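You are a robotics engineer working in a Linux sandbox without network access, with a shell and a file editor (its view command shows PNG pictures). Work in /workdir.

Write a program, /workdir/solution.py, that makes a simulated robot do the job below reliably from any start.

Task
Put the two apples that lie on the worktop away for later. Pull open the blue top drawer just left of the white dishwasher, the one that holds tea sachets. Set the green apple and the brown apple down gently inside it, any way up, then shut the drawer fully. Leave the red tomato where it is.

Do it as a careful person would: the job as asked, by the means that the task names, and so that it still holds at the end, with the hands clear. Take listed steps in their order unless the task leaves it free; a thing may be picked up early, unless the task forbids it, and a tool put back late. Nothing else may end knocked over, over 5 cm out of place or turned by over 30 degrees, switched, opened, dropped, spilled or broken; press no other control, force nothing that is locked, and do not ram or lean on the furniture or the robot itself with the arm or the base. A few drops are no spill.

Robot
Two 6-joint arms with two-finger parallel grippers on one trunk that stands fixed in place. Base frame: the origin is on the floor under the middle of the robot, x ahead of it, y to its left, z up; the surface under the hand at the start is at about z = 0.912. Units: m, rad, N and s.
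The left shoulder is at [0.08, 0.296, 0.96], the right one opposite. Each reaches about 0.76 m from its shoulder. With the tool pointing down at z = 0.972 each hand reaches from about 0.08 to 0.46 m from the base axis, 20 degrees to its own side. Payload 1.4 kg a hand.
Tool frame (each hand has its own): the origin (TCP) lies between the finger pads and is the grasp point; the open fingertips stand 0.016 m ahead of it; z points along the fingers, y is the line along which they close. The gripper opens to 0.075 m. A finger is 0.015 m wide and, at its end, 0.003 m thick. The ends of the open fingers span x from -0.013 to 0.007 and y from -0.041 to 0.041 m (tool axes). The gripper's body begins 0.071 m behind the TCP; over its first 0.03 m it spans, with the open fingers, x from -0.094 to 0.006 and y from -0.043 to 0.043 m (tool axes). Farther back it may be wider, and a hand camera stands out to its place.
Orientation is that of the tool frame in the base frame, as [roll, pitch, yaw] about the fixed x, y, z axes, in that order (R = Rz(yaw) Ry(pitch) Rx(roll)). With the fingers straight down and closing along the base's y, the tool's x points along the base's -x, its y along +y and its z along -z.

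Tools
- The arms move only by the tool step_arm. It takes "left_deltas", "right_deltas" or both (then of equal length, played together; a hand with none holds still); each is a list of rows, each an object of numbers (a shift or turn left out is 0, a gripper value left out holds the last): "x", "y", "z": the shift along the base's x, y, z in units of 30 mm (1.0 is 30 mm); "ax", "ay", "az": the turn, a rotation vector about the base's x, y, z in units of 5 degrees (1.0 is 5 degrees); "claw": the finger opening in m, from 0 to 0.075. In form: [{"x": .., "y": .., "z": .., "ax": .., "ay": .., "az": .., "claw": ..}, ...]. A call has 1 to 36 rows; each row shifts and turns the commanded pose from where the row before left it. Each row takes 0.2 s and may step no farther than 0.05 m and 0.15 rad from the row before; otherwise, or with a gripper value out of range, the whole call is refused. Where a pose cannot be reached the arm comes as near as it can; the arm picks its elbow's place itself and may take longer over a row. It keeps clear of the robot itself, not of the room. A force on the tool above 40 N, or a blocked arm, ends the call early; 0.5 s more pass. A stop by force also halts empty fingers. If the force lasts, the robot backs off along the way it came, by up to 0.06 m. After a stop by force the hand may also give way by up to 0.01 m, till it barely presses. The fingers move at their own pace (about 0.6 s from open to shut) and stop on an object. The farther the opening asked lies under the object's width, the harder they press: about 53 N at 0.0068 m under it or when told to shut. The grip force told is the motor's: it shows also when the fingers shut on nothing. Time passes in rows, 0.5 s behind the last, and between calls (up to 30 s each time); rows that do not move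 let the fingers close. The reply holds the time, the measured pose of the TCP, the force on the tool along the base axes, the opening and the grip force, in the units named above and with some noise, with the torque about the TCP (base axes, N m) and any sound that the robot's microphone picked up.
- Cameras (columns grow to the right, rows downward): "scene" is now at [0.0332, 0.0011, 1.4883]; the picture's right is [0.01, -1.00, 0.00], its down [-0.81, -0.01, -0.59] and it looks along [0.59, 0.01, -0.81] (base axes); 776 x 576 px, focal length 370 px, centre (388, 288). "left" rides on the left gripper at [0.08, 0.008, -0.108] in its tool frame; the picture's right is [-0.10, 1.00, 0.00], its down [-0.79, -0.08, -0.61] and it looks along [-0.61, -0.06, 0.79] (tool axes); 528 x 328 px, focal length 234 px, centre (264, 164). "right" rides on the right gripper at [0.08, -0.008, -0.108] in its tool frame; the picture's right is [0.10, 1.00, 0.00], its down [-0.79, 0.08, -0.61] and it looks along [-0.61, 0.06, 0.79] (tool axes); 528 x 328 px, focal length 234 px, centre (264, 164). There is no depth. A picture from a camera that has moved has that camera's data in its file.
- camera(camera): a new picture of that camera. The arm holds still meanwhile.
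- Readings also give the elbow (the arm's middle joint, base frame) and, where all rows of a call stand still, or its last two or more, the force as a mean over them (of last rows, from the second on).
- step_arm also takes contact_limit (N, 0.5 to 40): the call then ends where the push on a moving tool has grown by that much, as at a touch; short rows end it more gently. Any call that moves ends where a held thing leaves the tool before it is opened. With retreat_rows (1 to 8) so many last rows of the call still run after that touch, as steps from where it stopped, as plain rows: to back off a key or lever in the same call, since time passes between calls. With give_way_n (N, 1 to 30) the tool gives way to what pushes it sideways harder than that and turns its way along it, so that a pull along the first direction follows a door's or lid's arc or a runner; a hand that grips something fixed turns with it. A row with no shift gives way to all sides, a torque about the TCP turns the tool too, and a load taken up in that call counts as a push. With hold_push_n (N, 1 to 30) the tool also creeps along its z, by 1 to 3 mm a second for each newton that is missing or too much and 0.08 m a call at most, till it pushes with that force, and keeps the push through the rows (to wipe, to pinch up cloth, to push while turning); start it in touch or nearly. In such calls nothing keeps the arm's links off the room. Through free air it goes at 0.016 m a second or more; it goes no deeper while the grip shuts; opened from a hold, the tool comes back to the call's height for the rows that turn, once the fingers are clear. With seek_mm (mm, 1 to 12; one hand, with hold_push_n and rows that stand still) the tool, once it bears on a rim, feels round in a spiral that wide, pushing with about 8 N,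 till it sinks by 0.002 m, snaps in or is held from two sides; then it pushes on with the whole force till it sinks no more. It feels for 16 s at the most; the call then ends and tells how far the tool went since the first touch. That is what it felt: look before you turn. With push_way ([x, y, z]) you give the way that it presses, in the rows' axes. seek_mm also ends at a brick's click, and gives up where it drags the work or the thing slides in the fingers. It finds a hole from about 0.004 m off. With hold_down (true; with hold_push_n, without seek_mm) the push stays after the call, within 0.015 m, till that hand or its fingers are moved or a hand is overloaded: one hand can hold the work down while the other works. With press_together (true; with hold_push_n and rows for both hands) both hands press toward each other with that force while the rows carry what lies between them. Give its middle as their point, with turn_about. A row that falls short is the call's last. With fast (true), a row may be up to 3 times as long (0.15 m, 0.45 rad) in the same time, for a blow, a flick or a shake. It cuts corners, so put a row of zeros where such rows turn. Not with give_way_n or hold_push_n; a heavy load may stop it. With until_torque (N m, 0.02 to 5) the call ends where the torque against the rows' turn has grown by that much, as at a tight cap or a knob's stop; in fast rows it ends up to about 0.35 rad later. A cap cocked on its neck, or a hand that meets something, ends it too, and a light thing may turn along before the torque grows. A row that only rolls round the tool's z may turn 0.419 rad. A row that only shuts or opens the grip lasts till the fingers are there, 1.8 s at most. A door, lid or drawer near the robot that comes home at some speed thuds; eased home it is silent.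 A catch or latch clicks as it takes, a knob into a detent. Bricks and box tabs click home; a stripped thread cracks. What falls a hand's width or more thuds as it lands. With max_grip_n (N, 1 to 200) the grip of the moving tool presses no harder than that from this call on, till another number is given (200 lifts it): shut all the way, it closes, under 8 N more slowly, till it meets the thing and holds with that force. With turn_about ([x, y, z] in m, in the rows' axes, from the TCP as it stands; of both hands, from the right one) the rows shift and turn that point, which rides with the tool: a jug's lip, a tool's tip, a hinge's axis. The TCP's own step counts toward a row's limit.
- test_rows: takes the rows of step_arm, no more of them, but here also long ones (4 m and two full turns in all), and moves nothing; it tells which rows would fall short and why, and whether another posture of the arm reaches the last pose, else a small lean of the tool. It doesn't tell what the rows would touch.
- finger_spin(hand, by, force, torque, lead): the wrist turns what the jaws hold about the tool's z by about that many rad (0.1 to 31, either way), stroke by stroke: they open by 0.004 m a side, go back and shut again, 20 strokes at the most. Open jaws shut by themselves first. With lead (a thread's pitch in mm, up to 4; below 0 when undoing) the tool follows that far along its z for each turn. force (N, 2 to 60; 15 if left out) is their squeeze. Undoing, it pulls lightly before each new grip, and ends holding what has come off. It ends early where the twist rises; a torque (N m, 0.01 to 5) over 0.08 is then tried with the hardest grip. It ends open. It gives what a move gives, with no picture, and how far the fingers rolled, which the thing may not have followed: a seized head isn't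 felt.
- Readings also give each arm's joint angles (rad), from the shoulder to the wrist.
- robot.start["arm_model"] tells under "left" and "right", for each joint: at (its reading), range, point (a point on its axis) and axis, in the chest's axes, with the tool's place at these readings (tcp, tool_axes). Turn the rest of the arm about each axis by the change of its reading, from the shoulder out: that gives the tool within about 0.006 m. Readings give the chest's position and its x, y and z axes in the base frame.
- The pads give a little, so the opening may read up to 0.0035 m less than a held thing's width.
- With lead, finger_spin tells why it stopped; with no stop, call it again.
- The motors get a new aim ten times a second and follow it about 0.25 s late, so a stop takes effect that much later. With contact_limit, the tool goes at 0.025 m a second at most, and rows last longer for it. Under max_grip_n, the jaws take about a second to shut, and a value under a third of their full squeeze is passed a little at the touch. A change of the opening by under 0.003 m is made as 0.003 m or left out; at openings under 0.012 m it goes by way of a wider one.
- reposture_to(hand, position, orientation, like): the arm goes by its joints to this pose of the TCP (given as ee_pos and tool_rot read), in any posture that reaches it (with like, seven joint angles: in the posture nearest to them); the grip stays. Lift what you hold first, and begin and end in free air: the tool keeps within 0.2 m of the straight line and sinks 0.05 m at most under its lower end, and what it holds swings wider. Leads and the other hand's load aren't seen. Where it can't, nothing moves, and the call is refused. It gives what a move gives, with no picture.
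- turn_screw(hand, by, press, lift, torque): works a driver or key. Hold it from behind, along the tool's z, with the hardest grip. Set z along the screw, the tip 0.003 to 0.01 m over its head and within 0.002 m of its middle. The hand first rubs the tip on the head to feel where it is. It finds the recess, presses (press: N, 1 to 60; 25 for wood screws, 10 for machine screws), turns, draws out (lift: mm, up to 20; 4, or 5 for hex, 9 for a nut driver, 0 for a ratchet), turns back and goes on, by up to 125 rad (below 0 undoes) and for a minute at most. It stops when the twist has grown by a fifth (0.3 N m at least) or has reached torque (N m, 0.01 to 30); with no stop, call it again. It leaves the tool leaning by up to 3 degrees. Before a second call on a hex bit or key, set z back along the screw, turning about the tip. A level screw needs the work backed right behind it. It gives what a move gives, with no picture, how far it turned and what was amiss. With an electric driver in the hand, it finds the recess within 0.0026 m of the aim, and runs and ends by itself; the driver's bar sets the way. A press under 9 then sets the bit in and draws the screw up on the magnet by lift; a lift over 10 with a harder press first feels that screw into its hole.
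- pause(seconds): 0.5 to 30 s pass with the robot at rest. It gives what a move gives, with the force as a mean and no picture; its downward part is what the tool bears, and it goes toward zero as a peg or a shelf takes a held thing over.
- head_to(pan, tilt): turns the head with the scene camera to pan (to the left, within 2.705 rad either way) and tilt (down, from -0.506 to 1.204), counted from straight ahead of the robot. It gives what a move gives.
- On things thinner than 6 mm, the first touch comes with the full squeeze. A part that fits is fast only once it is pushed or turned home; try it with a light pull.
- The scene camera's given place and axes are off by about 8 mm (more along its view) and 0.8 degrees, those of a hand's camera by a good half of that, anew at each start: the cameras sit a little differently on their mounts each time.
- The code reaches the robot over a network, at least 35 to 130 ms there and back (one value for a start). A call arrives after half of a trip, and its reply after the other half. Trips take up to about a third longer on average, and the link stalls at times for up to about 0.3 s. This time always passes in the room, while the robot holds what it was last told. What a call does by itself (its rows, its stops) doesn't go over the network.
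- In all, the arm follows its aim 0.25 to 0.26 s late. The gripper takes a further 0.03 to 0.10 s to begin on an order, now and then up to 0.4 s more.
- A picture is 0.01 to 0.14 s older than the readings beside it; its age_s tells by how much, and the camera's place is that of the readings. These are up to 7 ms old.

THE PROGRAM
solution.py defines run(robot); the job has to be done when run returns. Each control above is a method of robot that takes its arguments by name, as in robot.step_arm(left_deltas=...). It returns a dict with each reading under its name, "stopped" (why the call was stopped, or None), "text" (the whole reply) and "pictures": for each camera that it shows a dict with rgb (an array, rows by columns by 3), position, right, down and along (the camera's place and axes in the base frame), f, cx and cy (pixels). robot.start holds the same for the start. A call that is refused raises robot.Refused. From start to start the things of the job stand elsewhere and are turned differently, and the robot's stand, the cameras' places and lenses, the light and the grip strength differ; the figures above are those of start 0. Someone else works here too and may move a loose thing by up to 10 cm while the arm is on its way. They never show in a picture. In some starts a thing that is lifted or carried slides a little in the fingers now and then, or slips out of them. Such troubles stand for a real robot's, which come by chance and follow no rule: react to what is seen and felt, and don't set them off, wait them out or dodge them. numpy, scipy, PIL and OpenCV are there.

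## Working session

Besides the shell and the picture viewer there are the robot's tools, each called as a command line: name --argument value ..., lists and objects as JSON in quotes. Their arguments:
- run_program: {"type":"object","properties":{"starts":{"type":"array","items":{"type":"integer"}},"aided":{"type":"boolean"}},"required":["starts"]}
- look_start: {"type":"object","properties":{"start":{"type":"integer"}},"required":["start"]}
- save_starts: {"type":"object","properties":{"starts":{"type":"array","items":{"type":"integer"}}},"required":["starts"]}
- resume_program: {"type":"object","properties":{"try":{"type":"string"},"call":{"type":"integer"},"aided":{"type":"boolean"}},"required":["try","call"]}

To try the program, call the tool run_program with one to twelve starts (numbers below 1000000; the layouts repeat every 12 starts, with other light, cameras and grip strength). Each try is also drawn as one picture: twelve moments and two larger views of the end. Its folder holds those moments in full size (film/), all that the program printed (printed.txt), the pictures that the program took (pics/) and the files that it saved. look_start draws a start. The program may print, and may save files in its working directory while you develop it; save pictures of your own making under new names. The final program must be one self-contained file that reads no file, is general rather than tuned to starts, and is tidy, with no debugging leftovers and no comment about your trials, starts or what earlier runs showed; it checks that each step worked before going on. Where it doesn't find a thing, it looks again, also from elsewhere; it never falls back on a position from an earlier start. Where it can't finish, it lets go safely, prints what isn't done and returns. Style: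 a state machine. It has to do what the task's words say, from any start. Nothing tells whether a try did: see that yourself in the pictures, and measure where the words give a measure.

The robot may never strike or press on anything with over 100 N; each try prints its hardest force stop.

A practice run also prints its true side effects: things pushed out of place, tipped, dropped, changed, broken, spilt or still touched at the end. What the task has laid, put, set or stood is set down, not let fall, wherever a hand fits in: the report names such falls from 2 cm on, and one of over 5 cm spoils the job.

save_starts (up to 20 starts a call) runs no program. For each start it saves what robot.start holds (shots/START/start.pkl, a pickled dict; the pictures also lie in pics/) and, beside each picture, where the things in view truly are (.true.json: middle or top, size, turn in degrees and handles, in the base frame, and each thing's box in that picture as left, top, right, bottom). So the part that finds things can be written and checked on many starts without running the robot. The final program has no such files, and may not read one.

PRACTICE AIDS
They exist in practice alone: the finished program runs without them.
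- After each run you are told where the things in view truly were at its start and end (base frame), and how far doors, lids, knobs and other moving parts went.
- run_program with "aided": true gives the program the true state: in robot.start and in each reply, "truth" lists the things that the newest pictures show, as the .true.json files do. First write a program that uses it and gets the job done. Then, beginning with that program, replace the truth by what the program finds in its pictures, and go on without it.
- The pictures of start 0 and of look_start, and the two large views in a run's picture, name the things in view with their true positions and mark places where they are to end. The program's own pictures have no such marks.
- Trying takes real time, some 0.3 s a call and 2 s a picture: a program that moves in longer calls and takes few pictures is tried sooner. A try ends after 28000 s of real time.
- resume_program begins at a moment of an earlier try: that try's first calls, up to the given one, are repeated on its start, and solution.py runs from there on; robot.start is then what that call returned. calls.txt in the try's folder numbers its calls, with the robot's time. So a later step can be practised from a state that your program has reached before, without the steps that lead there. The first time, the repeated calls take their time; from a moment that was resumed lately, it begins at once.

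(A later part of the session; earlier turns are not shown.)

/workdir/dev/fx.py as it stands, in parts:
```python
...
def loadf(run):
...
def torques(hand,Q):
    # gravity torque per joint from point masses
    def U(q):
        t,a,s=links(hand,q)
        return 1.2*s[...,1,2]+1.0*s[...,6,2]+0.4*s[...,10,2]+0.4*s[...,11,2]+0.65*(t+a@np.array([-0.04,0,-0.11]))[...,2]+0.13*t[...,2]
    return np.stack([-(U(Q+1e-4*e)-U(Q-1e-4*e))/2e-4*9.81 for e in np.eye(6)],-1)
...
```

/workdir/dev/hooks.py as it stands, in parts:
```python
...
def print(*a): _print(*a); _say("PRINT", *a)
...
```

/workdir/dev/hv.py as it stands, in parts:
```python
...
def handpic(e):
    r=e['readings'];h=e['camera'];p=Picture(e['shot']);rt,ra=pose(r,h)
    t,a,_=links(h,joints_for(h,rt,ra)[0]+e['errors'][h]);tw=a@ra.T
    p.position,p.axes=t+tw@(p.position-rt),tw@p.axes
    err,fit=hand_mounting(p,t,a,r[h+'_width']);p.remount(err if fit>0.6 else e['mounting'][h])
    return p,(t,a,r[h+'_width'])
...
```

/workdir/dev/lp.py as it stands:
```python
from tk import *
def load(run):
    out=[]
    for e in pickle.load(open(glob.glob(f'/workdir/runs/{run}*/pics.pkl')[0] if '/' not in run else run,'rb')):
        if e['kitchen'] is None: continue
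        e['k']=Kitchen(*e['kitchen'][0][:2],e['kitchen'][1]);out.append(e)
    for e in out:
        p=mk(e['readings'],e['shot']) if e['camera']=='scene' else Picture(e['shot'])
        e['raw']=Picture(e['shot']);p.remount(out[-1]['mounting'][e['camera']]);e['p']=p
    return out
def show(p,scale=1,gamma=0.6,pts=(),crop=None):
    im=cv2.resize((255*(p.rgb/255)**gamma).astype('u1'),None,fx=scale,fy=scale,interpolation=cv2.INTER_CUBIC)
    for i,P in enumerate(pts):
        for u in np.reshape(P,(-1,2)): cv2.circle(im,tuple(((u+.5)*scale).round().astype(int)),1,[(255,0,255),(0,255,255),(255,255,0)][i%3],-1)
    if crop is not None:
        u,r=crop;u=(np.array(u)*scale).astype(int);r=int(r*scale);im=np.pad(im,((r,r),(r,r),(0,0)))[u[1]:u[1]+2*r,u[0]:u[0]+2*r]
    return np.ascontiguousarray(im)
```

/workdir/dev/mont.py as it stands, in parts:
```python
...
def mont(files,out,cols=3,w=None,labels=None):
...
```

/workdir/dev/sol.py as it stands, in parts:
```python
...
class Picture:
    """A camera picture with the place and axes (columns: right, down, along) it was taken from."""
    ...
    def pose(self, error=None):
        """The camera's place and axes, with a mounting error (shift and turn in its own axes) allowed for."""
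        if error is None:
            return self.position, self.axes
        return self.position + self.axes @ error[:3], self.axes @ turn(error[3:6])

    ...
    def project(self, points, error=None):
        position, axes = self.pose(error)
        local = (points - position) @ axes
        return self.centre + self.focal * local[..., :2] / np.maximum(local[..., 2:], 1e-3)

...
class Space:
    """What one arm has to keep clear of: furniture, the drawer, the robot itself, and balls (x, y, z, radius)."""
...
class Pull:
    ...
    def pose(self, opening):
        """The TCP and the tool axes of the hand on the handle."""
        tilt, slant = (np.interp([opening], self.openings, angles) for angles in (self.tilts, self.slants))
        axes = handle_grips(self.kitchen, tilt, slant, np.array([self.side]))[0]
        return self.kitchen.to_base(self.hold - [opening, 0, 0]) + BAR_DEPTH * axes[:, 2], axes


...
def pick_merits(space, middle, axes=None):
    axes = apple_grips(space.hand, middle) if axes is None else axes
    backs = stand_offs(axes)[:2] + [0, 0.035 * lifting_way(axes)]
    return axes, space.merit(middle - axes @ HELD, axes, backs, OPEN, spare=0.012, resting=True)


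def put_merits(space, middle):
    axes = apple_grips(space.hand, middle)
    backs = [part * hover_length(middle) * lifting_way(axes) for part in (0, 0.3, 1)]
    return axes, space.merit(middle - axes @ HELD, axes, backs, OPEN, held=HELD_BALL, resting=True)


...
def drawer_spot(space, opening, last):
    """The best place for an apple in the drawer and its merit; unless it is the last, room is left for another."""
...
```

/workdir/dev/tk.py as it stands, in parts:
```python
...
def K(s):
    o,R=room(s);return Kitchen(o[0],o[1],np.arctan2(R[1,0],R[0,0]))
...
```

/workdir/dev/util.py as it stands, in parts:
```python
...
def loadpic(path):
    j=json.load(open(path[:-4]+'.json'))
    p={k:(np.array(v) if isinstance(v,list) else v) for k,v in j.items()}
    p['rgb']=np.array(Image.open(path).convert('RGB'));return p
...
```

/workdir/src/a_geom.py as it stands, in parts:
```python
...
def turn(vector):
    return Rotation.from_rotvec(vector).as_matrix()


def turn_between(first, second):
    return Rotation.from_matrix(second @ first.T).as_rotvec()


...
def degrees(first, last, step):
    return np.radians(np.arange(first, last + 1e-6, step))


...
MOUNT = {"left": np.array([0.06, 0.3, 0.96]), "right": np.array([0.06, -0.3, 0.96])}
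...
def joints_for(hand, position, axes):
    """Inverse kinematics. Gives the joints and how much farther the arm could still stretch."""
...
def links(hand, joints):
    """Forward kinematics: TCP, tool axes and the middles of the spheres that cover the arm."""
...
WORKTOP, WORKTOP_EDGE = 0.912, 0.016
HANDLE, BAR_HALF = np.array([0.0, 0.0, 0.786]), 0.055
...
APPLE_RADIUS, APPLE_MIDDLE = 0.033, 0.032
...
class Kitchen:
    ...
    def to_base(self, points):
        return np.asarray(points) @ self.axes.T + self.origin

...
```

```bash
cd /workdir/dev; cat > fx2.py <<'E'
from fx import *
R=[]
for run in ('018_start10','019_start2','020_start2','021_start1','022_start6'):
    hand,Q,T,D=loadf(run);s=int(run.split('start')[1]);st=pickle.load(open(f'../shots/{s}/start.pkl','rb'));q0=joints_for(hand,*pose(st,hand))[0]
    tau=torques(hand,Q);R.append((hand,Q,T,tau,q0,D))
    def place(v,Q):
        t,a,_=links(hand,Q+v[3:9]);return t+v[9:12]+np.cross([v[12],v[13],0],t-MOUNT[hand]),turn([v[12],v[13],0])@a
    def res(v):
        t,a=place(v,Q);return np.concatenate([(t+a@v[:3]-T).ravel()*1000,v[3:]*3])
    x=least_squares(res,np.zeros(14)).x
    print(run,hand,np.degrees(x[3:9]).round(1),(x[9:12]*1000).round(1),np.degrees(x[12:]).round(2),'q0',q0.round(2),'err at start',((place(x,q0)[0]-links(hand,q0)[0])*1000).round(1),np.degrees(turn_between(links(hand,q0)[1],place(x,q0)[1])).round(1))
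# shared model: flex k, tilt; per run offsets + shift
def res(v,show=False):
    out=[]
    for i,(hand,Q,T,tau,q0,D) in enumerate(R):
        w=v[8+12*i:20+12*i]
        def place(Q,tau):
            t,a,_=links(hand,Q+w[3:9]+tau*v[:6]);return t+w[9:12]+np.cross([v[6],v[7],0],t-MOUNT[hand]),turn([v[6],v[7],0])@a
        t,a=place(Q,tau);r=(t+a@w[:3]-T).ravel()*1000;out+= [r,w[3:9]*20]
        if show: print(r.std().round(2),(w[:3]*1000).round(1),np.degrees(w[3:9]).round(1),(w[9:]*1000).round(1),((place(q0,torques(hand,q0))[0]-links(hand,q0)[0])*1000).round(1))
    return np.concatenate(out+[v[:8]])
x=least_squares(res,np.zeros(8+12*len(R))).x;print(np.degrees(x[:8]).round(3));res(x,True)
E
python3 fx2.py; python3 -c "
import pickle;s=pickle.load(open('/workdir/shots/10/start.pkl','rb'));print({k:v for k,v in s.items() if k not in ('pictures','text','truth')})"
```

```text
018_start10 left [-0.1  1.2  0.4  3.2  1.3 -0. ] [13.3 -2.5 -3.1] [-0.25 -1.22] q0 [1.08 0.4  1.71 1.02 0.01 1.08] err at start [  4.3 -16.5  -7.5] [-3.9  2.1 -0.2]
019_start2 left [-0.   1.1 -0.4  0.7 -0.5  0.3] [-0.3  2.6 -5.2] [ 0.2  -1.34] q0 [0.   0.14 2.06 0.94 0.   0.  ] err at start [-0.3  1.6 -1.9] [-0.3 -0.  -0.4]
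020_start2 right [ 0.1  1.3 -0.1  0.2 -0.2  0.1] [ 0.5 -1.2 -2.2] [ 0.06 -1.27] q0 [ 0.01  0.14  2.07  0.94 -0.   -0.01] err at start [ 0.2 -1.1 -1.5] [-0.1  0.2 -0. ]
021_start1 right [-0.6  1.  -0.6  4.8  2.1  0. ] [15.7 -0.8 -5.7] [-0.49 -0.75] q0 [-0.63  0.02  1.58  1.51 -0.01 -0.63] err at start [ 3.  13.  -1.1] [ 4.3  2.1 -0.7]
022_start6 right [ 0.3  1.  -0.5 -0.7 -1.2  0.1] [-5.9  1.8 -3.1] [ 0.03 -1.03] q0 [ 0.01  0.14  2.07  0.94 -0.01 -0.  ] err at start [ 0.1  0.1 -1.2] [-1.1 -1.3  0.2]
[ 0.     0.034  0.056  0.417  0.734 10.875 -0.153 -1.135]
0.93 [ 0.4 -2.1 -5.4] [-0.1  0.6  0.3  2.4  1.1 -0. ] [13.3 -2.4 -2.8] [  5.2 -15.1  -6.5]
0.95 [ 14.9  -2.4 -11.2] [-0.2  0.7 -0.4  0.2 -0.   0. ] [ 0.2  2.9 -2.8] [ 0.1  1.6 -1. ]
0.84 [ 0.4  2.5 -3.5] [ 0.   0.8 -0.2 -0.3  0.   0. ] [ 0.5 -1.2  0. ] [ 0.7 -1.3  0.5]
1.25 [-2.8 -0.4 -3.4] [-0.5  0.5 -0.2  3.9  1.8 -0. ] [16.4 -0.2 -5. ] [ 3.5 12.4 -2.1]
0.78 [-0.7  1.7 -4.6] [ 0.3  0.6 -0.6 -1.1 -1.   0. ] [-5.8  1.7 -1. ] [ 0.5 -0.1  0.8]
{'stopped': None, 't': 0.0, 'left_ee_pos': [0.1866, 0.6247, 0.8875], 'left_tool_rot': [3.129, -0.004, -3.138], 'left_contact_force': [0.7, 0.5, -0.2], 'left_ft_torque': [0.0, 0.01, 0.0], 'left_width': 0.075, 'left_grip_force': 0.1, 'left_joint angles': [-1.084, 0.405, 0.0, 1.707, 1.021, 1.58, -1.08], 'left_elbow': [0.118, 0.409, 1.203], 'right_ee_pos': [0.3068, -0.3003, 0.8845], 'right_tool_rot': [3.136, 0.005, -3.14], 'right_contact_force': [0.1, 0.2, 0.7], 'right_ft_torque': [-0.01, -0.02, -0.02], 'right_width': 0.075, 'right_grip_force': 0.1, 'right_joint angles': [-0.003, 0.138, 0.0, 2.065, 0.932, 1.566, -0.005], 'right_elbow': [0.1169, -0.3, 1.221], 'chest position': [-0.0001, -0.0, 0.9598], 'chest axes': [[1.0, 0.0, 0.0], [0.0, 1.0, 0.0], [0.0, 0.0, 1.0]], 'head pan, tilt': [0.435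, 0.988], 'arm_model': {'left': {'at': [-1.08333, 0.40474, 0.0, 1.70746, 1.02102, 1.58022, -1.08036], 'range': [[-2.58309, 3.01942], [-1.53589, 2.05949], [0.0, 0.0], [0.03491, 3.05433], [-1.53589, 1.53589], [0.03491, 3.10669], [-2.05949, 2.05949]], 'point': [[0.06, 0.3, -0.0409], [0.0694, 0.3177, 0.0], [0.0694, 0.3177, 0.0], [0.1181, 0.4095, 0.2427], [0.2309, 0.6223, 0.1678], [0.2497, 0.6578, 0.0942], [0.231, 0.6233, 0.0585]], 'axis': [[0.0, 0.0, -1.0], [-0.8835, 0.4685, 0.0], [0.0, 0.0, 0.0], [-0.8835, 0.4685, 0.0], [-0.8835, 0.4685, 0.0], [0.4684, 0.8835, 0.0083], [0.0044, -0.0117, 0.9999]], 'slides': [False, False, False, False, False, False, False], 'tcp': [0.1865, 0.6247, -0.0723], 'tool_axes': [[-1.0, -0.003, 0.0043], [-0.003, 0.9999, 0.0118], [-0.0044, 0.0117, -0.9999]]}, 'right': {'at': [-0.00314, 0.13875, 0.0, 2.06438, 0.9327, 1.56591, -0.00506], 'range': [[-2.58309, 3.01942], [-1.53589, 2.05949], [0.0, 0.0], [0.03491, 3.05433], [-1.53589, 1.53589], [0.03491, 3.10669], [-2.05949, 2.05949]], 'point': [[0.06, -0.3, -0.0409], [0.08, -0.3, 0.0], [0.08, -0.3, 0.0], [0.1165, -0.3002, 0.2615], [0.3496, -0.3009, 0.1651], [0.3895, -0.301, 0.0913], [0.3503, -0.3007, 0.0558]], 'axis': [[0.0, 0.0, 1.0], [0.0032, 1.0, 0.0], [0.0, 0.0, 0.0], [0.0032, 1.0, 0.0], [0.0032, 1.0, 0.0], [-1.0, 0.0032, -0.0059], [0.0059, 0.0049, -1.0]], 'slides': [False, False, False, False, False, False, False], 'tcp': [0.307, -0.3002, -0.0755], 'tool_axes': [[-1.0, -0.0019, -0.0059], [-0.0019, 1.0, 0.0049], [0.0059, 0.0049, -1.0]]}}}
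```

```bash
cd /workdir/dev; cat > fx3.py <<'E'
from fx import *
R=[]
HOME=np.array([0,0.14,2.065,0.935,0,0])
for run in ('018_start10','019_start2','020_start2','021_start1','022_start6'):
    hand,Q,T,D=loadf(run);R.append((hand,Q,T,torques(hand,Q)))
for mode in ('none','tilt','tilt+flex'):
  def res(v,show=False):
    out=[]
    for i,(hand,Q,T,tau) in enumerate(R):
        w=v[11+9*i:20+9*i]
        k=v[:6]*[0,1,1,1,1,0]*(mode=='tilt+flex');tl=turn(np.array([0,v[6],0])*(mode!='none'))
        def place(Q,tau):
            t,a,_=links(hand,Q+w[3:9]+tau*k);return t@tl.T,tl@a
        t,a=place(Q,tau);t=t-place(HOME,torques(hand,HOME))[0]+links(hand,HOME)[0]+v[8:11]
        r=(t+a@w[:3]-T).ravel()*1000;out+= [r,w[3:9]*20]
        if show: print('  ',r.std().round(2),abs(r).max().round(1),(w[:3]*1000).round(1),np.degrees(w[3:9]).round(1))
    return np.concatenate(out+[v[:8]])
  x=least_squares(res,np.zeros(11+9*len(R))).x;print(mode,np.degrees(x[:7]).round(3),x[8:11]*1000);res(x,True)
E
python3 fx3.py
```

```text
none [0. 0. 0. 0. 0. 0. 0.] [-0.9388  0.5741 -2.8311]
   1.98 9.1 [ 0.3 -1.3 -6.6] [-0.1  0.7 -0.6  3.6  1.2 -0.1]
   1.99 5.7 [ 14.3   0.7 -12.3] [-0.6  0.3 -0.7  1.1  0.8 -3. ]
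   1.63 4.2 [-0.3  0.3 -5. ] [-0.1  0.5 -0.2  0.3 -0.3  3.3]
   1.58 5.8 [-2.7  1.6 -4.7] [-0.5  0.3 -0.4  4.2  1.6 -2.5]
   1.55 4.8 [-1.1  0.7 -6.1] [ 0.2  0.3 -0.5 -0.8 -1.1  1.5]
tilt [ 0.     0.     0.     0.     0.     0.    -1.174] [-0.3757  0.5992 -1.6579]
   1.19 4.9 [ 0.1 -2.  -6.4] [0.  1.1 0.  3.3 0.9 0.2]
   1.05 3.5 [ 14.6  -0.8 -12.2] [-0.2  1.2 -0.6  0.9 -0.2 -1.4]
   0.85 2.1 [-0.   1.  -4.7] [ 0.   1.2  0.   0.1 -0.1  2.1]
   1.58 5.7 [-3.   1.9 -4.7] [-0.4  0.9 -0.2  4.4  1.7 -3.2]
   0.91 2.3 [-1.   1.3 -5.9] [ 0.3  1.  -0.3 -0.9 -1.1  0.6]
tilt+flex [ 0.     0.037  0.048  0.379  0.562 -0.    -1.153] [ 0.0914  0.7544 -0.6726]
   1.21 4.7 [ 0.3 -2.2 -5.3] [-0.   0.6  0.   2.8  0.9  0.4]
   0.86 2.7 [ 14.8  -1.3 -11.4] [-0.2  0.7 -0.5  0.3 -0.2 -1. ]
   0.7 2.2 [ 0.2  0.7 -3.9] [ 0.   0.7  0.1 -0.4 -0.1  2.3]
   1.55 6.3 [-2.9  1.7 -3.7] [-0.4  0.4 -0.2  3.8  1.6 -2.8]
   0.75 2.0 [-0.9  1.  -5. ] [ 0.3  0.5 -0.3 -1.4 -1.1  0.8]
```

```bash
cd /workdir; sed -n '126,262p' runs/017_start2/log.txt | grep -v -E "hand_mounting|drawer_gap|drawer_opening|apples_in_drawer|fruit_on_w" | cut -c1-190
```

```text
    drawer_spot ('left', ([-0.091,  0.06 ,  0.783]), (0.011)) 0.6s
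    drawer_spot ('right', ([-0.071, -0.04 ,  0.783]), (-0.001)) 0.2s
84 pick t110 l 1 at [-0.4277 -0.1989  1.1518] cmd [0. 0. 0.] got [0. 0. 0.] F [ 0.  0. -1.] w 0.075 0.2   
    route (([-0.78,  0.64,  1.65, -0.55,  0.  , -0.  ]), 0.046) 0.1s
85 travel<pick t114 l 14 at [-0.0359 -0.287   0.9708] cmd [ 398.3  -91.5 -190.1] got [ 390.8  -89.6 -187.7] F [-10.   1.   1.] w 0.075 0.1   
86 pick t115 l 1 at [-0.0277 -0.2892  0.9677] cmd [ 7.5 -1.9 -2.4] got [ 8.  -2.2 -3.2] F [-8.  1.  1.] w 0.075 0.0   
87 sight_apple<first_sight_of_apple<pick camera left [('toaste', [-0.067, 0.002, 0.771]), ('greeni', [0.055, -0.286, 0.94]), ('russet', [0.142, -0.365, 0.94])]
    apple_near (([ 0.0785, -0.2896,  0.949 ]), ([ 0.    , -0.0003,  0.1079]), ((0.48162413), (0.6851851851851852))) 0.1s
88 first_sight_of_apple<pick camera scene [('toaste', [-0.067, 0.002, 0.771]), ('greeni', [0.055, -0.286, 0.94]), ('russet', [0.142, -0.365, 0.94])]
    calibrate left [23. -1.  5.] -> [17. -1.  2.] [-0.1 -2.6  3.2  2.1  1.  -1.8] [0.004, 0.004, 0.0025]
89 pick t117 l 5 at [ 0.0313 -0.2916  0.954 ] cmd [ 60.1  -2.  -19.9] got [ 61.5  -3.1 -14.7] F [-13.   1.   2.] w 0.075 0.0   
90 pick t118 l 1 at [ 0.0303 -0.2914  0.9501] cmd [-1.4  1.1 -5.2] got [-0.8  0.2 -4. ] F [-12.   0.  -1.] w 0.075 0.0   
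91 sight_apple<pick camera left [('toaste', [-0.067, 0.002, 0.771]), ('greeni', [0.055, -0.286, 0.94]), ('russet', [0.142, -0.365, 0.94])]
    apple_near (([ 0.0667, -0.2895,  0.9621]), ([-0.0181,  0.0019,  0.0338]), ((0.5700769), (0.5272727272727272))) 0.1s
92 pick t119 l 2 at [ 0.0459 -0.2901  0.9596] cmd [15.2  1.9 10.3] got [14.9  1.3  9.2] F [-14.   1.  -0.] w 0.075 0.1   
93 sight_apple<pick camera left [('toaste', [-0.067, 0.002, 0.771]), ('greeni', [0.055, -0.286, 0.94]), ('russet', [0.142, -0.365, 0.94])]
    apple_near (([ 0.0799, -0.2916,  0.9653]), ([-0.0117, -0.0015,  0.0325]), ((0.66889703), (0.5636363636363636))) 0.1s
PRINT pick: the green apple is not where it was
94 recover t120 l 1 at [ 0.0459 -0.29    0.96  ] cmd [0. 0. 0.] got [0.  0.1 0.4] F [-7. -0.  0.] w 0.075 0.0   
95 recover t122 l 5 at [-0.0015 -0.2897  0.9525] cmd [-47.   -0.3  10. ] got [-45.    0.2  -6.4] F [11. -0. -2.] w 0.075 0.1   
    route (([-0.2, -0.3,  1.4,  1.1,  0. ,  0. ]), 0.0) 0.8s
96 travel<park<look t126 l 15 at [-0.4065 -0.1231  1.2064] cmd [-403.8  176.1  256.4] got [-402.9  176.2  263. ] F [-1. -2. -6.] w 0.075 0.0   
97 look camera scene [('toaste', [-0.067, 0.002, 0.771]), ('greeni', [0.055, -0.286, 0.94]), ('russet', [0.142, -0.365, 0.94])]
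    drawer_spot ('left', ([-0.091,  0.06 ,  0.783]), (0.011)) 0.6s
    drawer_spot ('right', ([-0.071, -0.04 ,  0.783]), (-0.001)) 0.2s
98 pick t128 l 1 at [-0.4066 -0.1231  1.2067] cmd [0. 0. 0.] got [-0.1 -0.1  0.3] F [ 0. -1. -4.] w 0.075 0.1   
    route (([-0.78,  0.65,  1.65, -0.55,  0.  ,  0.  ]), 0.046) 0.1s
99 travel<pick t132 l 15 at [-0.0305 -0.2874  0.9786] cmd [ 377.4 -175.4 -246.2] got [ 374.7 -173.7 -235.7] F [-0.  1.  2.] w 0.075 0.0   
100 pick t133 l 1 at [-0.0279 -0.2885  0.9668] cmd [  2.7  -1.7 -10.5] got [  2.5  -1.2 -12.1] F [-4.  1.  2.] w 0.075 0.1   
101 sight_apple<first_sight_of_apple<pick camera left [('toaste', [-0.067, 0.002, 0.771]), ('greeni', [0.055, -0.286, 0.94]), ('russet', [0.142, -0.365, 0.94])]
    apple_near (([ 0.0742, -0.2898,  0.9474]), ([ 0.0017, -0.0014,  0.1039]), ((0.5563828), (0.5740740740740741))) 0.1s
102 first_sight_of_apple<pick camera scene [('toaste', [-0.067, 0.002, 0.771]), ('greeni', [0.055, -0.286, 0.94]), ('russet', [0.142, -0.365, 0.94])]
    calibrate left [19. -1.  3.] -> [14. -1.  2.] [ 0.2 -3.5  4.3  2.3  0.1 -1.2] [0.004, 0.004, 0.0025]
103 pick t135 l 5 at [ 0.0263 -0.2908  0.9493] cmd [ 55.5  -3.  -20.4] got [ 55.6  -3.3 -19.7] F [-13.   0.   1.] w 0.075 0.0   
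104 sight_apple<pick camera left [('toaste', [-0.067, 0.002, 0.771]), ('greeni', [0.055, -0.286, 0.94]), ('russet', [0.142, -0.365, 0.94])]
    apple_near (([ 0.05  , -0.2841,  0.9499]), ([-0.0047,  0.0069,  0.0233]), ((0.5715097), (0.5636363636363636))) 0.1s
105 pick t136 l 1 at [ 0.0304 -0.2876  0.9471] cmd [ 3.   6.8 -1. ] got [ 3.8  3.3 -2.4] F [-7.  0.  1.] w 0.075 0.0   
106 pick t137 l 1 at [ 0.0303 -0.2856  0.9475] cmd [-0.8  3.6  1.4] got [-0.1  2.1  0.4] F [-6. -0. -1.] w 0.075 0.1   
107 sight_apple<pick camera left [('toaste', [-0.067, 0.002, 0.771]), ('greeni', [0.055, -0.286, 0.94]), ('russet', [0.142, -0.365, 0.94])]
    apple_near (([ 0.0226, -0.2846,  0.9586]), ([-0.0097,  0.001 , -0.0095]), ((0.60370874), (0.543859649122807))) 0.1s
PRINT pick: the green apple is not where it was
108 recover t138 l 1 at [ 0.0303 -0.2854  0.9474] cmd [0. 0. 0.] got [ 0.   0.1 -0.1] F [-5. -0. -0.] w 0.075 0.1   
109 recover t140 l 6 at [-0.0187 -0.2835  0.9427] cmd [-46.6  -0.1  10.6] got [-46.2   2.2  -3.1] F [ 8. -0. -2.] w 0.075 0.0   
    route (([-0.2, -0.3,  1.4,  1.1,  0. , -0. ]), 0.017) 0.6s
110 travel<park<look t144 l 16 at [-0.4055 -0.1209  1.2061] cmd [-387.6  173.8  269.1] got [-385.8  176.2  275.3] F [-0. -0. -4.] w 0.075 0.1   
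111 look camera scene [('toaste', [-0.067, 0.002, 0.771]), ('greeni', [0.055, -0.286, 0.94]), ('russet', [0.142, -0.365, 0.94])]
    drawer_spot ('left', ([-0.091,  0.06 ,  0.783]), (0.011)) 0.6s
    drawer_spot ('right', ([-0.071, -0.04 ,  0.783]), (-0.001)) 0.2s
112 pick t146 l 1 at [-0.4059 -0.1212  1.2061] cmd [0. 0. 0.] got [-0.4 -0.3 -0.1] F [-1. -1. -2.] w 0.075 0.1   
    route (([-0.78,  0.65,  1.65, -0.55,  0.  , -0.  ]), 0.046) 0.1s
113 travel<pick t150 l 15 at [-0.0275 -0.2866  0.9787] cmd [ 378.3 -182.1 -248.4] got [ 377.6 -179.1 -237.8] F [-5.  0.  2.] w 0.075 0.0   
114 pick t151 l 1 at [-0.0277 -0.2906  0.9689] cmd [  0.7  -3.  -10.6] got [ -0.1  -4.2 -10.1] F [-6.  0.  1.] w 0.075 0.0   
115 sight_apple<first_sight_of_apple<pick camera left [('toaste', [-0.067, 0.002, 0.771]), ('greeni', [0.055, -0.286, 0.94]), ('russet', [0.142, -0.365, 0.94])]
    apple_near (([ 0.0679, -0.2899,  0.9469]), ([0.0055, 0.0009, 0.0979]), ((0.35553232), (0.6296296296296297))) 0.1s
116 first_sight_of_apple<pick camera scene [('toaste', [-0.067, 0.002, 0.771]), ('greeni', [0.055, -0.286, 0.94]), ('russet', [0.142, -0.365, 0.94])]
    calibrate left [11. -0.  3.] -> [ 8. -1.  2.] [ 0.4 -4.1  5.   2.4 -0.5 -0.9] [0.004, 0.004, 0.0025]
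117 pick t153 l 4 at [ 0.0203 -0.2899  0.9498] cmd [ 49.   -0.4 -22.7] got [ 47.7  -0.2 -21.5] F [-10.   0.   0.] w 0.075 0.1   
118 sight_apple<pick camera left [('toaste', [-0.067, 0.002, 0.771]), ('greeni', [0.056, -0.287, 0.94]), ('russet', [0.142, -0.365, 0.94])]
    apple_near (([ 0.0325, -0.2804,  0.9399]), ([0.0077, 0.0095, 0.0137]), ((0.55046606), (0.41818181818181815))) 0.2s
PRINT pick: the green apple is not where it was
119 recover t154 l 1 at [ 0.0203 -0.29    0.95  ] cmd [0. 0. 0.] got [-0.  -0.1  0.2] F [-7.  1.  1.] w 0.075 0.0   
120 recover t156 l 5 at [-0.0266 -0.2915  0.9406] cmd [-46.3   0.5  10.7] got [-43.9  -1.2  -7.8] F [ 7.  0. -2.] w 0.075 0.1   
    route (([-0.2, -0.3,  1.4,  1.1, -0. , -0. ]), 0.025) 0.4s
121 travel<park<look t160 l 16 at [-0.4046 -0.1254  1.2064] cmd [-380.6  184.5  273. ] got [-377.8  182.3  279.5] F [-0. -3. -6.] w 0.075 0.1   
122 look camera scene [('toaste', [-0.067, 0.002, 0.771]), ('greeni', [0.056, -0.287, 0.94]), ('russet', [0.142, -0.365, 0.94])]
    drawer_spot ('left', ([-0.091,  0.06 ,  0.783]), (0.011)) 0.6s
    drawer_spot ('right', ([-0.071, -0.04 ,  0.783]), (-0.001)) 0.2s
123 pick t162 l 1 at [-0.4047 -0.1253  1.2066] cmd [0. 0. 0.] got [-0.1  0.   0.2] F [-0. -1. -2.] w 0.075 0.0   
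    route (([-0.78,  0.64,  1.65, -0.55, -0.  ,  0.  ]), 0.046) 0.1s
124 travel<pick t166 l 15 at [-0.0338 -0.2868  0.9798] cmd [ 376.8 -180.1 -250.8] got [ 371.  -177.4 -238.8] F [-2.  1.  2.] w 0.075 0.1   
125 pick t166 l 1 at [-0.0298 -0.2894  0.9602] cmd [  5.8  -2.7 -12. ] got [  4.   -2.7 -20.5] F [-3. -0.  0.] w 0.075 0.1   
126 pick t167 l 1 at [-0.0257 -0.2899  0.969 ] cmd [1.8 0.  8.5] got [ 3.7 -0.5  8.9] F [-7. -1.  0.] w 0.075 0.1   
127 sight_apple<first_sight_of_apple<pick camera left [('toaste', [-0.067, 0.002, 0.771]), ('greeni', [0.056, -0.287, 0.94]), ('russet', [0.142, -0.365, 0.94])]
    apple_near (([ 0.0876, -0.293 ,  0.9476]), ([ 0.002 , -0.0031,  0.1153]), ((0.35341775), (0.5925925925925926))) 0.1s
128 first_sight_of_apple<pick camera scene [('toaste', [-0.067, 0.002, 0.771]), ('greeni', [0.056, -0.287, 0.94]), ('russet', [0.142, -0.365, 0.94])]
    calibrate left [21. -4.  4.] -> [18. -4.  3.] [ 0.6 -4.7  5.7  2.6 -1.1 -0.5] [0.004, 0.004, 0.0025]
PRINT pick: there is no longer room for that grip on the green apple
129 recover t169 l 1 at [-0.0285 -0.2892  0.969 ] cmd [0. 0. 0.] got [ 0.1 -0.1  0.2] F [-3.  1.  0.] w 0.075 0.1   
130 recover t170 l 6 at [-0.0748 -0.289   0.9689] cmd [-46.9   0.9  11.5] got [-43.8   0.7   2.4] F [ 6.  0. -0.] w 0.075 0.0   
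    route (([-0.4, -0.6,  1.8,  1. ,  0. ,  0. ]), 0.06) 0.1s
131 travel<park<look t174 l 13 at [-0.429  -0.1991  1.1509] cmd [-358.1  104.7  195.1] got [-356.4  102.8  200.5] F [-0. -2. -4.] w 0.075 0.0   
132 look camera scene [('toaste', [-0.067, 0.002, 0.771]), ('greeni', [0.056, -0.287, 0.94]), ('russet', [0.142, -0.365, 0.94])]
    drawer_spot ('left', ([-0.091,  0.06 ,  0.783]), (0.011)) 0.7s
    drawer_spot ('right', ([-0.071, -0.04 ,  0.783]), (-0.001)) 0.2s
133 pick t176 l 1 at [-0.4292 -0.1984  1.1512] cmd [0. 0. 0.] got [-0.2  0.8  0.2] F [ 0. -1. -1.] w 0.075 0.1   
    route (([-0.78,  0.64,  1.65, -0.55, -0.  ,  0.  ]), 0.046) 0.1s
134 travel<pick t179 l 14 at [-0.0347 -0.289   0.9717] cmd [ 400.7 -104.8 -203.6] got [ 394.6 -104.1 -199.9] F [-9.  1.  1.] w 0.075 0.1   
135 pick t180 l 1 at [-0.0277 -0.29    0.9699] cmd [ 6.1 -0.7 -3.7] got [ 6.4 -1.1 -2.3] F [-3.  1.  0.] w 0.075 0.0   
136 sight_apple<first_sight_of_apple<pick camera left [('toaste', [-0.067, 0.002, 0.771]), ('greeni', [0.056, -0.287, 0.94]), ('russet', [0.142, -0.365, 0.94])]
    apple_near (([ 0.0751, -0.2912,  0.9473]), ([ 0.0049, -0.0015,  0.1051]), ((0.37495023), (0.6666666666666666))) 0.1s
137 first_sight_of_apple<pick camera scene [('toaste', [-0.067, 0.002, 0.771]), ('greeni', [0.056, -0.287, 0.94]), ('russet', [0.142, -0.365, 0.94])]
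    calibrate left [20. -2.  3.] -> [18. -2.  3.] [ 0.7 -5.1  6.4  2.6 -1.6 -0.1] [0.004, 0.004, 0.0025]
138 pick t182 l 5 at [ 0.0321 -0.2891  0.955 ] cmd [ 54.6  -2.5 -24.2] got [ 56.9  -0.5 -18.3] F [-9.  2.  1.] w 0.075 0.1   
139 pick t183 l 1 at [ 0.0304 -0.2898  0.95  ] cmd [-2.3 -2.  -5.9] got [-1.4 -0.7 -5.2] F [-5.  1.  0.] w 0.075 0.0   
140 sight_apple<pick camera left [('toaste', [-0.067, 0.002, 0.771]), ('greeni', [0.06, -0.288, 0.94]), ('russet', [0.142, -0.365, 0.94])]
    apple_near (([ 0.0644, -0.2907,  0.9651]), ([-0.0208, -0.0008,  0.0309]), ((0.5771202), (0.5357142857142857))) 0.1s
141 pick t184 l 2 at [ 0.0422 -0.2895  0.958 ] cmd [12.2 -1.1 13.3] got [10.9  0.1  7.6] F [ 1.  1. -1.] w 0.075 0.0   
142 pick t185 l 1 at [ 0.0441 -0.2905  0.9634] cmd [ 1.3 -1.2  5.7] got [ 1.7 -1.   5.4] F [-6.  1. -1.] w 0.075 0.1   
143 sight_apple<pick camera left [('toaste', [-0.067, 0.002, 0.771]), ('greeni', [0.062, -0.289, 0.94]), ('russet', [0.142, -0.365, 0.94])]
    apple_near (([ 0.0586, -0.2875,  0.9637]), ([-0.0029,  0.003 ,  0.0142]), ((0.6455014), (0.5818181818181818))) 0.1s
144 pick t186 l 3 at [ 0.0602 -0.2908  0.9619] cmd [13.6  2.8 -5.9] got [13.9 -0.5 -2.3] F [-10.   0.   0.] w 0.075 0.1   
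145 pick t187 l 1 at [ 0.0596 -0.289   0.9615] cmd [-0.3  3.3 -3.6] got [-0.4  1.8 -0.4] F [-6. -0. -0.] w 0.075 0.0   
```

```bash
cd /workdir/dev; cat > av.py <<'E'
from hv import *
P=pickle.load(open(f'../runs/{sys.argv[1]}/pics.pkl','rb'));ims=[]
for e in P:
    if e['camera']=='scene' or str(e['n']) not in sys.argv[2:]: continue
    p,hp=handpic(e)
    im=cv2.resize((255*(np.asarray(e['shot']['rgb'])/255)**0.8).astype('u1'),None,fx=1.5,fy=1.5,interpolation=cv2.INTER_CUBIC)
    ims.append(im)
mont(ims,'m1.png',3,520)
E
python3 av.py 017_start2 87 91 93 104 107 143; sed -n '52,125p' ../runs/017_start2/log.txt | grep -E "apple_near|calibrate|PRINT|spot"; sed -n '262,400p' ../runs/017_start2/log.txt | grep -E "apple_near|calibrate|PRINT|spot|front_seen"
```

```text
    apple_near (None, None, '') 0.0s
PRINT pick: the green apple is not where it was
    drawer_spot ('left', ([-0.091,  0.06 ,  0.783]), (0.011)) 0.9s
    drawer_spot ('right', ([-0.071, -0.04 ,  0.783]), (-0.001)) 0.4s
    relay_spot ('right', ([ 0.06 , -0.3  ,  0.944]), (0.027)) 2.2s
    apple_near (([ 0.1601, -0.202 ,  0.9432]), ([0.004 , 0.0015, 0.0988]), ((1.0), (0.8148148148148148))) 0.1s
    calibrate right [ 2.  7. -1.] -> [ 0.  1. -0.] [-0.2 -0.5 -0.   1.3 -0.2 -0.1] [0.004, 0.004, 0.0025]
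    apple_near (([ 0.1566, -0.2117,  0.9471]), ([-0.0067, -0.0011,  0.0397]), ((1.0), (0.6851851851851852))) 0.1s
    apple_near (([ 0.16  , -0.2089,  0.9459]), ([-0.0079, -0.0002,  0.0216]), ((1.0), (0.7777777777777778))) 0.1s
    drawer_spot ('left', ([-0.171, -0.02 ,  0.783]), (0.011)) 0.7s
    drawer_spot ('right', ([-0.131, -0.04 ,  0.783]), (-0.0)) 0.3s
    relay_spot ('right', ([ 0.06 , -0.33 ,  0.944]), (0.027)) 1.5s
    apple_near (([ 0.1445, -0.3692,  0.9395]), ([ 0.0058, -0.0029,  0.1   ]), ((1.0), (0.9180327868852459))) 0.1s
    calibrate right [ 2. -7. -4.] -> [ 1. -4. -3.] [-0.1 -0.4 -0.4  1.3  0.2  0.3] [0.004, 0.004, 0.0025]
    apple_near (([ 0.1466, -0.3671,  0.942 ]), ([-0.0069, -0.0012,  0.0419]), ((1.0), (0.8771929824561403))) 0.1s
    apple_near (([ 0.1459, -0.3673,  0.9437]), ([-0.0048, -0.0002,  0.0178]), ((1.0), (0.9272727272727272))) 0.1s
    drawer_spot ('left', ([-0.171, -0.02 ,  0.783]), (0.011)) 0.8s
    drawer_spot ('right', ([-0.131, -0.04 ,  0.783]), (-0.0)) 0.3s
    apple_near (([ 0.0346, -0.3217,  0.9422]), ([0.0086, 0.0066, 0.0735]), ((0.6286006), (0.6037735849056604))) 0.1s
    calibrate left [-14.   6.  -2.] -> [-14.   6.  -1.] [ 0.7 -5.2  6.2  3.  -1.6 -0.2] [1.0, 1.0, 0.0025]
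    apple_near (([ 0.0413, -0.3196,  0.9518]), ([-0.0141,  0.0021,  0.0458]), ((0.5655023), (0.6481481481481481))) 0.1s
    apple_near (([ 0.0394, -0.3192,  0.951 ]), ([-0.0029,  0.0007,  0.0178]), ((0.65808517), (0.6111111111111112))) 0.1s
```

View /workdir/dev/m1.png

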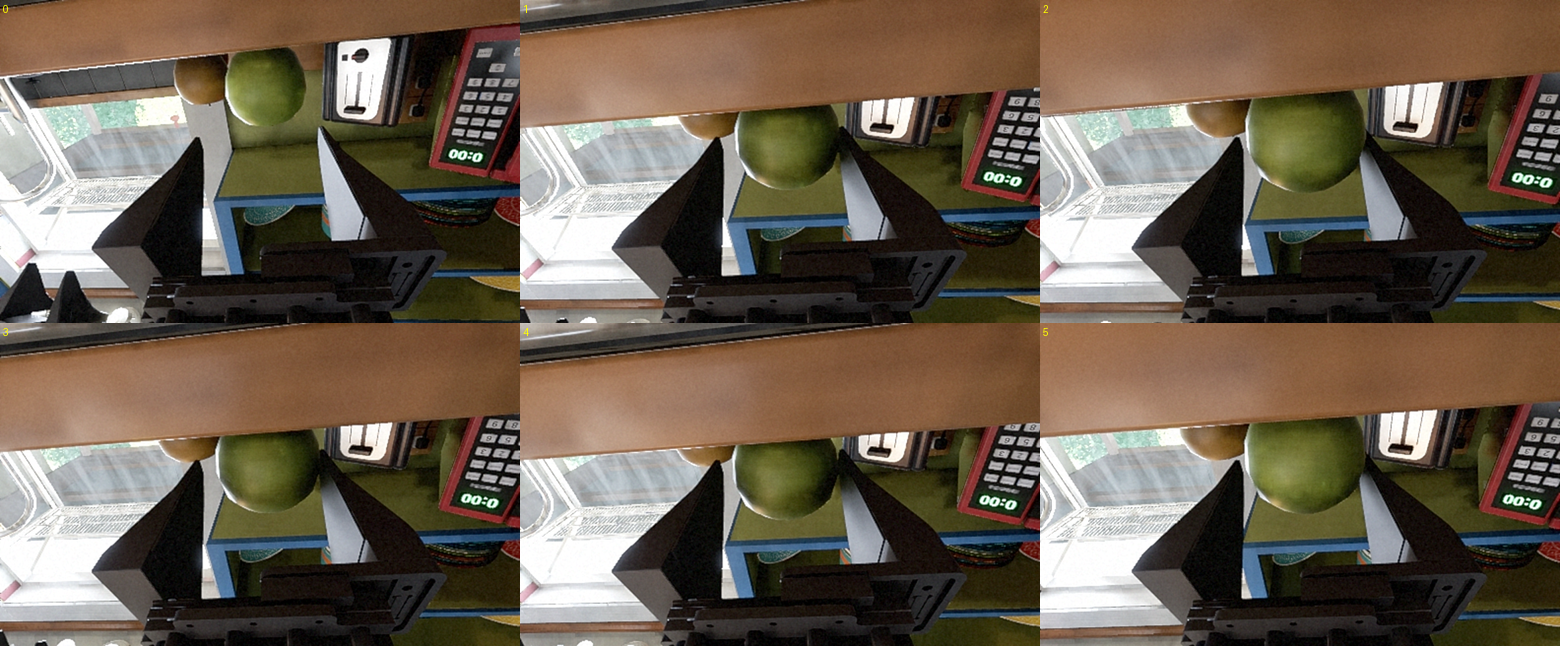

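```bash
cd /workdir/dev; cat > t13.py <<'E'
from tk import *
k=K(2);sp=Space('left',k,0.28,[]);sr=Space('right',k,0.28,[])
for d in (0.05,0.06,0.08):
  for l in (-0.2,-0.25,-0.3,-0.35,-0.4):
    m=k.to_base([d,l,WORKTOP+APPLE_MIDDLE]);ax,me=pick_merits(sp,m)
    dip=np.degrees(np.arcsin(-ax[:,2,2])).round()
    print(d,l,' '.join(f'{int(x)}:{me[dip==x].max()*1000:.0f}' for x in (10,15,20,25,30,35,40,45,50)), ' right put',put_merits(sr,m)[1].max().round(3))
print('right stow',[ (o,drawer_spot(Space('right',k,o,[]),o,False)[1].round(3),drawer_spot(Space('left',k,o,[]),o,False)[1].round(3)) for o in (0.26,0.28,0.3)])
E
python3 t13.py; cat t5.py
```

```text
0.05 -0.2 10:27 15:23 20:10 25:-5 30:-inf 35:-inf 40:-inf 45:-inf 50:-inf  right put 0.031
0.05 -0.25 10:27 15:28 20:15 25:-1 30:-inf 35:-inf 40:-inf 45:-inf 50:-inf  right put 0.031
0.05 -0.3 10:27 15:29 20:16 25:1 30:-inf 35:-inf 40:-inf 45:-inf 50:-inf  right put 0.031
0.05 -0.35 10:27 15:26 20:14 25:-2 30:-inf 35:-inf 40:-inf 45:-inf 50:-inf  right put 0.031
0.05 -0.4 10:27 15:21 20:8 25:-8 30:-inf 35:-inf 40:-inf 45:-inf 50:-inf  right put 0.031
0.06 -0.2 10:24 15:13 20:0 25:-inf 30:-inf 35:-inf 40:-inf 45:-inf 50:-inf  right put 0.031
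0.06 -0.25 10:27 15:18 20:5 25:-inf 30:-inf 35:-inf 40:-inf 45:-inf 50:-inf  right put 0.031
0.06 -0.3 10:27 15:19 20:6 25:-inf 30:-inf 35:-inf 40:-inf 45:-inf 50:-inf  right put 0.031
0.06 -0.35 10:27 15:17 20:4 25:-inf 30:-inf 35:-inf 40:-inf 45:-inf 50:-inf  right put 0.031
0.06 -0.4 10:22 15:11 20:-2 25:-inf 30:-inf 35:-inf 40:-inf 45:-inf 50:-inf  right put 0.031
0.08 -0.2 10:4 15:-7 20:-inf 25:-inf 30:-inf 35:-inf 40:-inf 45:-inf 50:-inf  right put 0.031
0.08 -0.25 10:9 15:-2 20:-inf 25:-inf 30:-inf 35:-inf 40:-inf 45:-inf 50:-inf  right put 0.031
0.08 -0.3 10:10 15:-1 20:-inf 25:-inf 30:-inf 35:-inf 40:-inf 45:-inf 50:-inf  right put 0.031
0.08 -0.35 10:8 15:-3 20:-inf 25:-inf 30:-inf 35:-inf 40:-inf 45:-inf 50:-inf  right put 0.031
0.08 -0.4 10:2 15:-inf 20:-inf 25:-inf 30:-inf 35:-inf 40:-inf 45:-inf 50:-inf  right put 0.031
right stow [(0.26, np.float64(-0.002), np.float64(0.006)), (0.28, np.float64(-0.002), np.float64(0.012)), (0.3, np.float64(-0.002), np.float64(0.015))]
from tk import *
for s in (1,0,6,2,5):
    k=K(s);t=time.time();P={h:Pull(Space(h,k,None,[])) for h in HANDS};p=P['left']
    print(s,'pull',p.length,P['right'].length,np.degrees(p.tilts).round(),np.degrees(p.slants).round(),p.side,p.hold,round(time.time()-t,1))
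    sp=Space('left',k,None,[]);print('  clear',np.array([sp.clearance(joints_for('left',*p.pose(o))[0],0.01) for o in p.openings]).round(3))
    for h in HANDS:
        t=time.time();sp=Space(h,k,p.length,[]);spot,m=drawer_spot(sp,p.length,False)
        if m<-1: print('  ',h,'none');continue
        a,ms=put_merits(sp,spot);sp2=Space(h,k,p.length,[np.append(spot,0.033)]);s2,m2=drawer_spot(sp2,p.length,True);a2,ms2=put_merits(sp2,s2)
        print('  ',h,k.from_base(spot).round(2),round(m,3),round(ms.max(),3),'dip',np.degrees(-np.arcsin(a[ms.argmax(),2,2])).round(),k.from_base(s2).round(2),round(m2,3),np.degrees(-np.arcsin(a2[ms2.argmax(),2,2])).round(),round(time.time()-t,1))
    t=time.time();spot,m=relay_spot(Space('right',k,p.length,[]),Space('left',k,p.length,[]));a,ms=pick_merits(Space('left',k,p.length,[]),spot);print('   relay',k.from_base(spot),m,np.degrees(-np.arcsin(a[ms.argmax(),2,2])).round(),round(time.time()-t,1))
for s in range(12):
    k=K(s);T=truth(s);o=[]
    for n in ('greening apple','russet apple'):
        if n in T:
            for h in HANDS:
                a,ms=pick_merits(Space(h,k,0.22,[np.append(T[m]['centre'],0.033) for m in ('greening apple','russet apple','plum tomato') if m in T and m!=n]),np.array(T[n]['centre'])+0.004*UP);o.append((h[0],round(float(ms.max()),3)))
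    print(s,o)
```

```bash
cd /workdir; sed -n '12,30p' runs/017_start6/log.txt | cut -c1-200; cat > solution.py <<'E'
def run(robot):
    robot.camera(camera="left"); robot.camera(camera="scene")
    robot.step_arm(left_deltas=[{"claw":0.0}]); robot.camera(camera="left")
E
```

```text
11 take_handle t20 l 1 at [-0.4157 -0.1417  0.9819] cmd [0. 0. 0.] got [0. 0. 0.] F [1. 1. 2.] w 0.0278 0.1   
    route (([-0.69,  1.01,  1.51, -0.37,  0.44,  1.63]), 0.053) 0.1s
12 travel<take_handle t24 l 18 at [-0.0664 -0.0701  0.8282] cmd [ 351.3   71.7 -155.5] got [ 349.4   71.5 -153.7] F [-6. -1.  4.] w 0.0278 0.0   
13 take_handle t25 l 1 at [-0.0628 -0.0695  0.8282] cmd [ 1.9  0.1 -1.8] got [3.6 0.6 0. ] F [-4. -1.  2.] w 0.0278 0.0   
14 sight_handle<take_handle camera left [('toaste', [0.213, -0.0, 0.771]), ('greeni', [0.08, -0.495, 0.94]), ('russet', [0.183, -0.602, 0.94])]
    hand_mounting (([-1.1209, -1.1552,  8.7435]), (0.6666666666666666)) 0.2s
    front_seen ((([-8.5,  4.5,  9.3]), ([-0.1, -0.7,  0.2])), ([0.82, 0.93, 0.78, 0.69])) 1.1s
    calibrate left [13. -3. -3.] -> [ 2.  1. -1.] [-0.3 -1.2  1.3  0.8  1.9 -0.8] 0.005
15 take_handle t28 l 5 at [-0.0219 -0.0456  0.8026] cmd [ 46.1  27.  -33. ] got [ 47.6  23.3 -28.7] F [ 1. -1.  1.] w 0.0278 0.0   
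16 take_handle t29 l 1 at [-0.0225 -0.0415  0.8001] cmd [-1.5  3.7 -4.3] got [-0.6  4.1 -2.5] F [-4. -1.  2.] w 0.0278 0.0   
17 sight_handle<take_handle camera left [('toaste', [0.213, -0.0, 0.771]), ('greeni', [0.08, -0.495, 0.94]), ('russet', [0.183, -0.602, 0.94])]
    hand_mounting (([-1.2598, -1.4511, 10.3745]), (0.6333333333333333)) 0.2s
    front_seen ((([-1.3,  1.7,  3.6]), ([ 0.8, -0.1,  0.1])), ([0.76, 0.9 , 0.72, 0.54])) 1.1s
    calibrate left [ 4.  1. -1.] -> [ 3.  0. -1.] [-0.4 -1.3  1.8  0.5  2.2 -0.9] 0.005
18 take_handle t31 l 1 at [-0.0159 -0.0366  0.7917] cmd [ 7.7  4.8 -6.6] got [ 7.3  5.4 -8.5] F [-13.  -2.   4.] w 0.0278 0.1   
19 take_handle t33 l 6 at [-0.001  -0.0226  0.785 ] cmd [ 20.1  15.  -14.9] got [14.  14.2 -7.1] F [-27.  -9.  11.] w 0.0276 0.1   
20 take_handle t34 l 1 at [ 0.0008 -0.0219  0.7879] cmd [0. 0. 0.] got [1.8 0.8 3.1] F [-14.  -7.   7.] w 0.0138 55.9 {'max_grip_n': 200}  
21 slide<pull_drawer t35 l 5 at [-0.0304 -0.0226  0.7854] cmd [-48.4   0.1   0.1] got [-30.1  -1.   -1.5] F [9. 3. 0.] w 0.0114 55.6   
22 slide<pull_drawer t37 l 5 at [-0.0798 -0.0224  0.784 ] cmd [-49.   -0.    0.2] got [-48.4   0.3  -1.3] F [8. 2. 0.] w 0.0114 56.0   
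```

resume_program --try "017_start6" --call 19 --aided true

```text
start 6: the program ran to its end; ended at 34 s after 4 calls; force stops 0; side effects: toaster drawer is still touched; picture: runs/023_start6/film.png
truly, at the start (base frame, m): toaster drawer middle [0.847, -0.145, 0.771], slid to 0.0 (shut 0.0, open 0.34); greening apple middle [0.404, -0.402, 0.94], turned 61.0 degrees; dishwasher quick button middle [0.367, -0.346, 0.806], slid to -0.0 (shut 0.0, open 0.002); dishwasher normal button middle [0.395, -0.317, 0.806], slid to -0.0 (shut 0.0, open 0.002); dishwasher cancel button middle [0.31, -0.402, 0.806], slid to -0.0 (shut 0.0, open 0.002); dishwasher heavy button middle [0.424, -0.289, 0.806], slid to -0.0 (shut 0.0, open 0.002); dishwasher start button middle [0.264, -0.448, 0.806], slid to -0.0 (shut 0.0, open 0.002); pull-out pantry middle [0.555, 0.562, 0.806], slid to -0.0 (shut 0.0, open 0.5); dishwasher door middle [0.39, -0.362, 0.508], turned to 0.0 degrees (shut 0.0, open 88.0); disposer switch middle [0.109, -0.626, 0.791], turned to -24.0 degrees (shut -24.0, open 24.0); plum tomato middle [0.472, -0.655, 0.932], turned -134.0 degrees
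truly, at the end (base frame, m): toaster drawer middle [0.847, -0.145, 0.771], slid to -0.0 (shut 0.0, open 0.34); greening apple middle [0.404, -0.402, 0.94], turned 61.0 degrees; russet apple middle [0.401, -0.551, 0.94], turned 123.0 degrees; small pull-out board middle [0.881, -0.178, 0.858], slid to 0.0 (shut 0.0, open 0.3); microwave stop key middle [0.944, -0.117, 0.963], slid to -0.0 (shut 0.0, open 0.002); microwave start key middle [0.934, -0.159, 0.963], slid to -0.0 (shut 0.0, open 0.002); microwave zero key middle [0.939, -0.138, 0.985], slid to -0.0 (shut 0.0, open 0.002); microwave seven key middle [0.944, -0.117, 1.008], slid to -0.0 (shut 0.0, open 0.002); microwave eight key middle [0.939, -0.138, 1.008], slid to -0.0 (shut 0.0, open 0.002); microwave nine key middle [0.934, -0.159, 1.008], slid to -0.0 (shut 0.0, open 0.002); plum tomato middle [0.472, -0.655, 0.932], turned -134.0 degrees; microwave four key middle [0.944, -0.117, 1.03], slid to -0.0 (shut 0.0, open 0.002); toaster cupboard door middle [0.721, -0.019, 0.409], turned to 0.0 degrees (shut 0.0, open 90.0); microwave five key middle [0.939, -0.138, 1.03], slid to -0.0 (shut 0.0, open 0.002); browning dial middle [0.835, -0.315, 0.954], turned to 90.0 degrees (shut 0.0, open 180.0); microwave six key middle [0.934, -0.159, 1.03], slid to -0.0 (shut 0.0, open 0.002)
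truly, parts that move: toaster drawer slides from 0 (shut) to 340 (open) mm: 0 at the start, 0 to 0 on the way, -0 at the end; dishwasher quick button slides from 0 (shut) to 2 (open) mm: -0 at the start, -0 to -0 on the way, -0 at the end; dishwasher normal button slides from 0 (shut) to 2 (open) mm: -0 at the start, -0 to -0 on the way, -0 at the end; dishwasher cancel button slides from 0 (shut) to 2 (open) mm: -0 at the start, -0 to -0 on the way, -0 at the end; dishwasher heavy button slides from 0 (shut) to 2 (open) mm: -0 at the start, -0 to -0 on the way, -0 at the end; dishwasher start button slides from 0 (shut) to 2 (open) mm: -0 at the start, -0 to -0 on the way, -0 at the end; pull-out pantry slides from 0 (shut) to 500 (open) mm: -0 at the start, -0 to -0 on the way, -0 at the end; dishwasher door turns from 0 (shut) to 88 (open) degrees: 0 at the start, 0 to 0 on the way, 0 at the end
```

```bash
cd /workdir/dev; ls ../runs/023_start6/pics; python3 - <<'E'
from tk import *
F=sorted(glob.glob('../runs/023_start6/pics/*_left.png'))[-2:];S=sorted(glob.glob('../runs/023_start6/pics/*_scene.png'))[-1]
g=lambda a:(255*(a/255.)**0.6).astype('u1')
ims=[cv2.resize(g(loadpic(f)['rgb']),None,fx=2,fy=2,interpolation=cv2.INTER_CUBIC) for f in F]
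p=Picture(loadpic(S));u=p.project(K(6).to_base(HANDLE)).astype(int)
ims.append(cv2.resize(g(loadpic(S)['rgb'])[u[1]-40:u[1]+60,u[0]-80:u[0]+80],None,fx=6.6,fy=6.6,interpolation=cv2.INTER_CUBIC))
mont(ims,'m1.png',2,780)
E
```

```text
025_left.json
025_left.png
026_scene.json
026_scene.png
028_left.json
028_left.png
```

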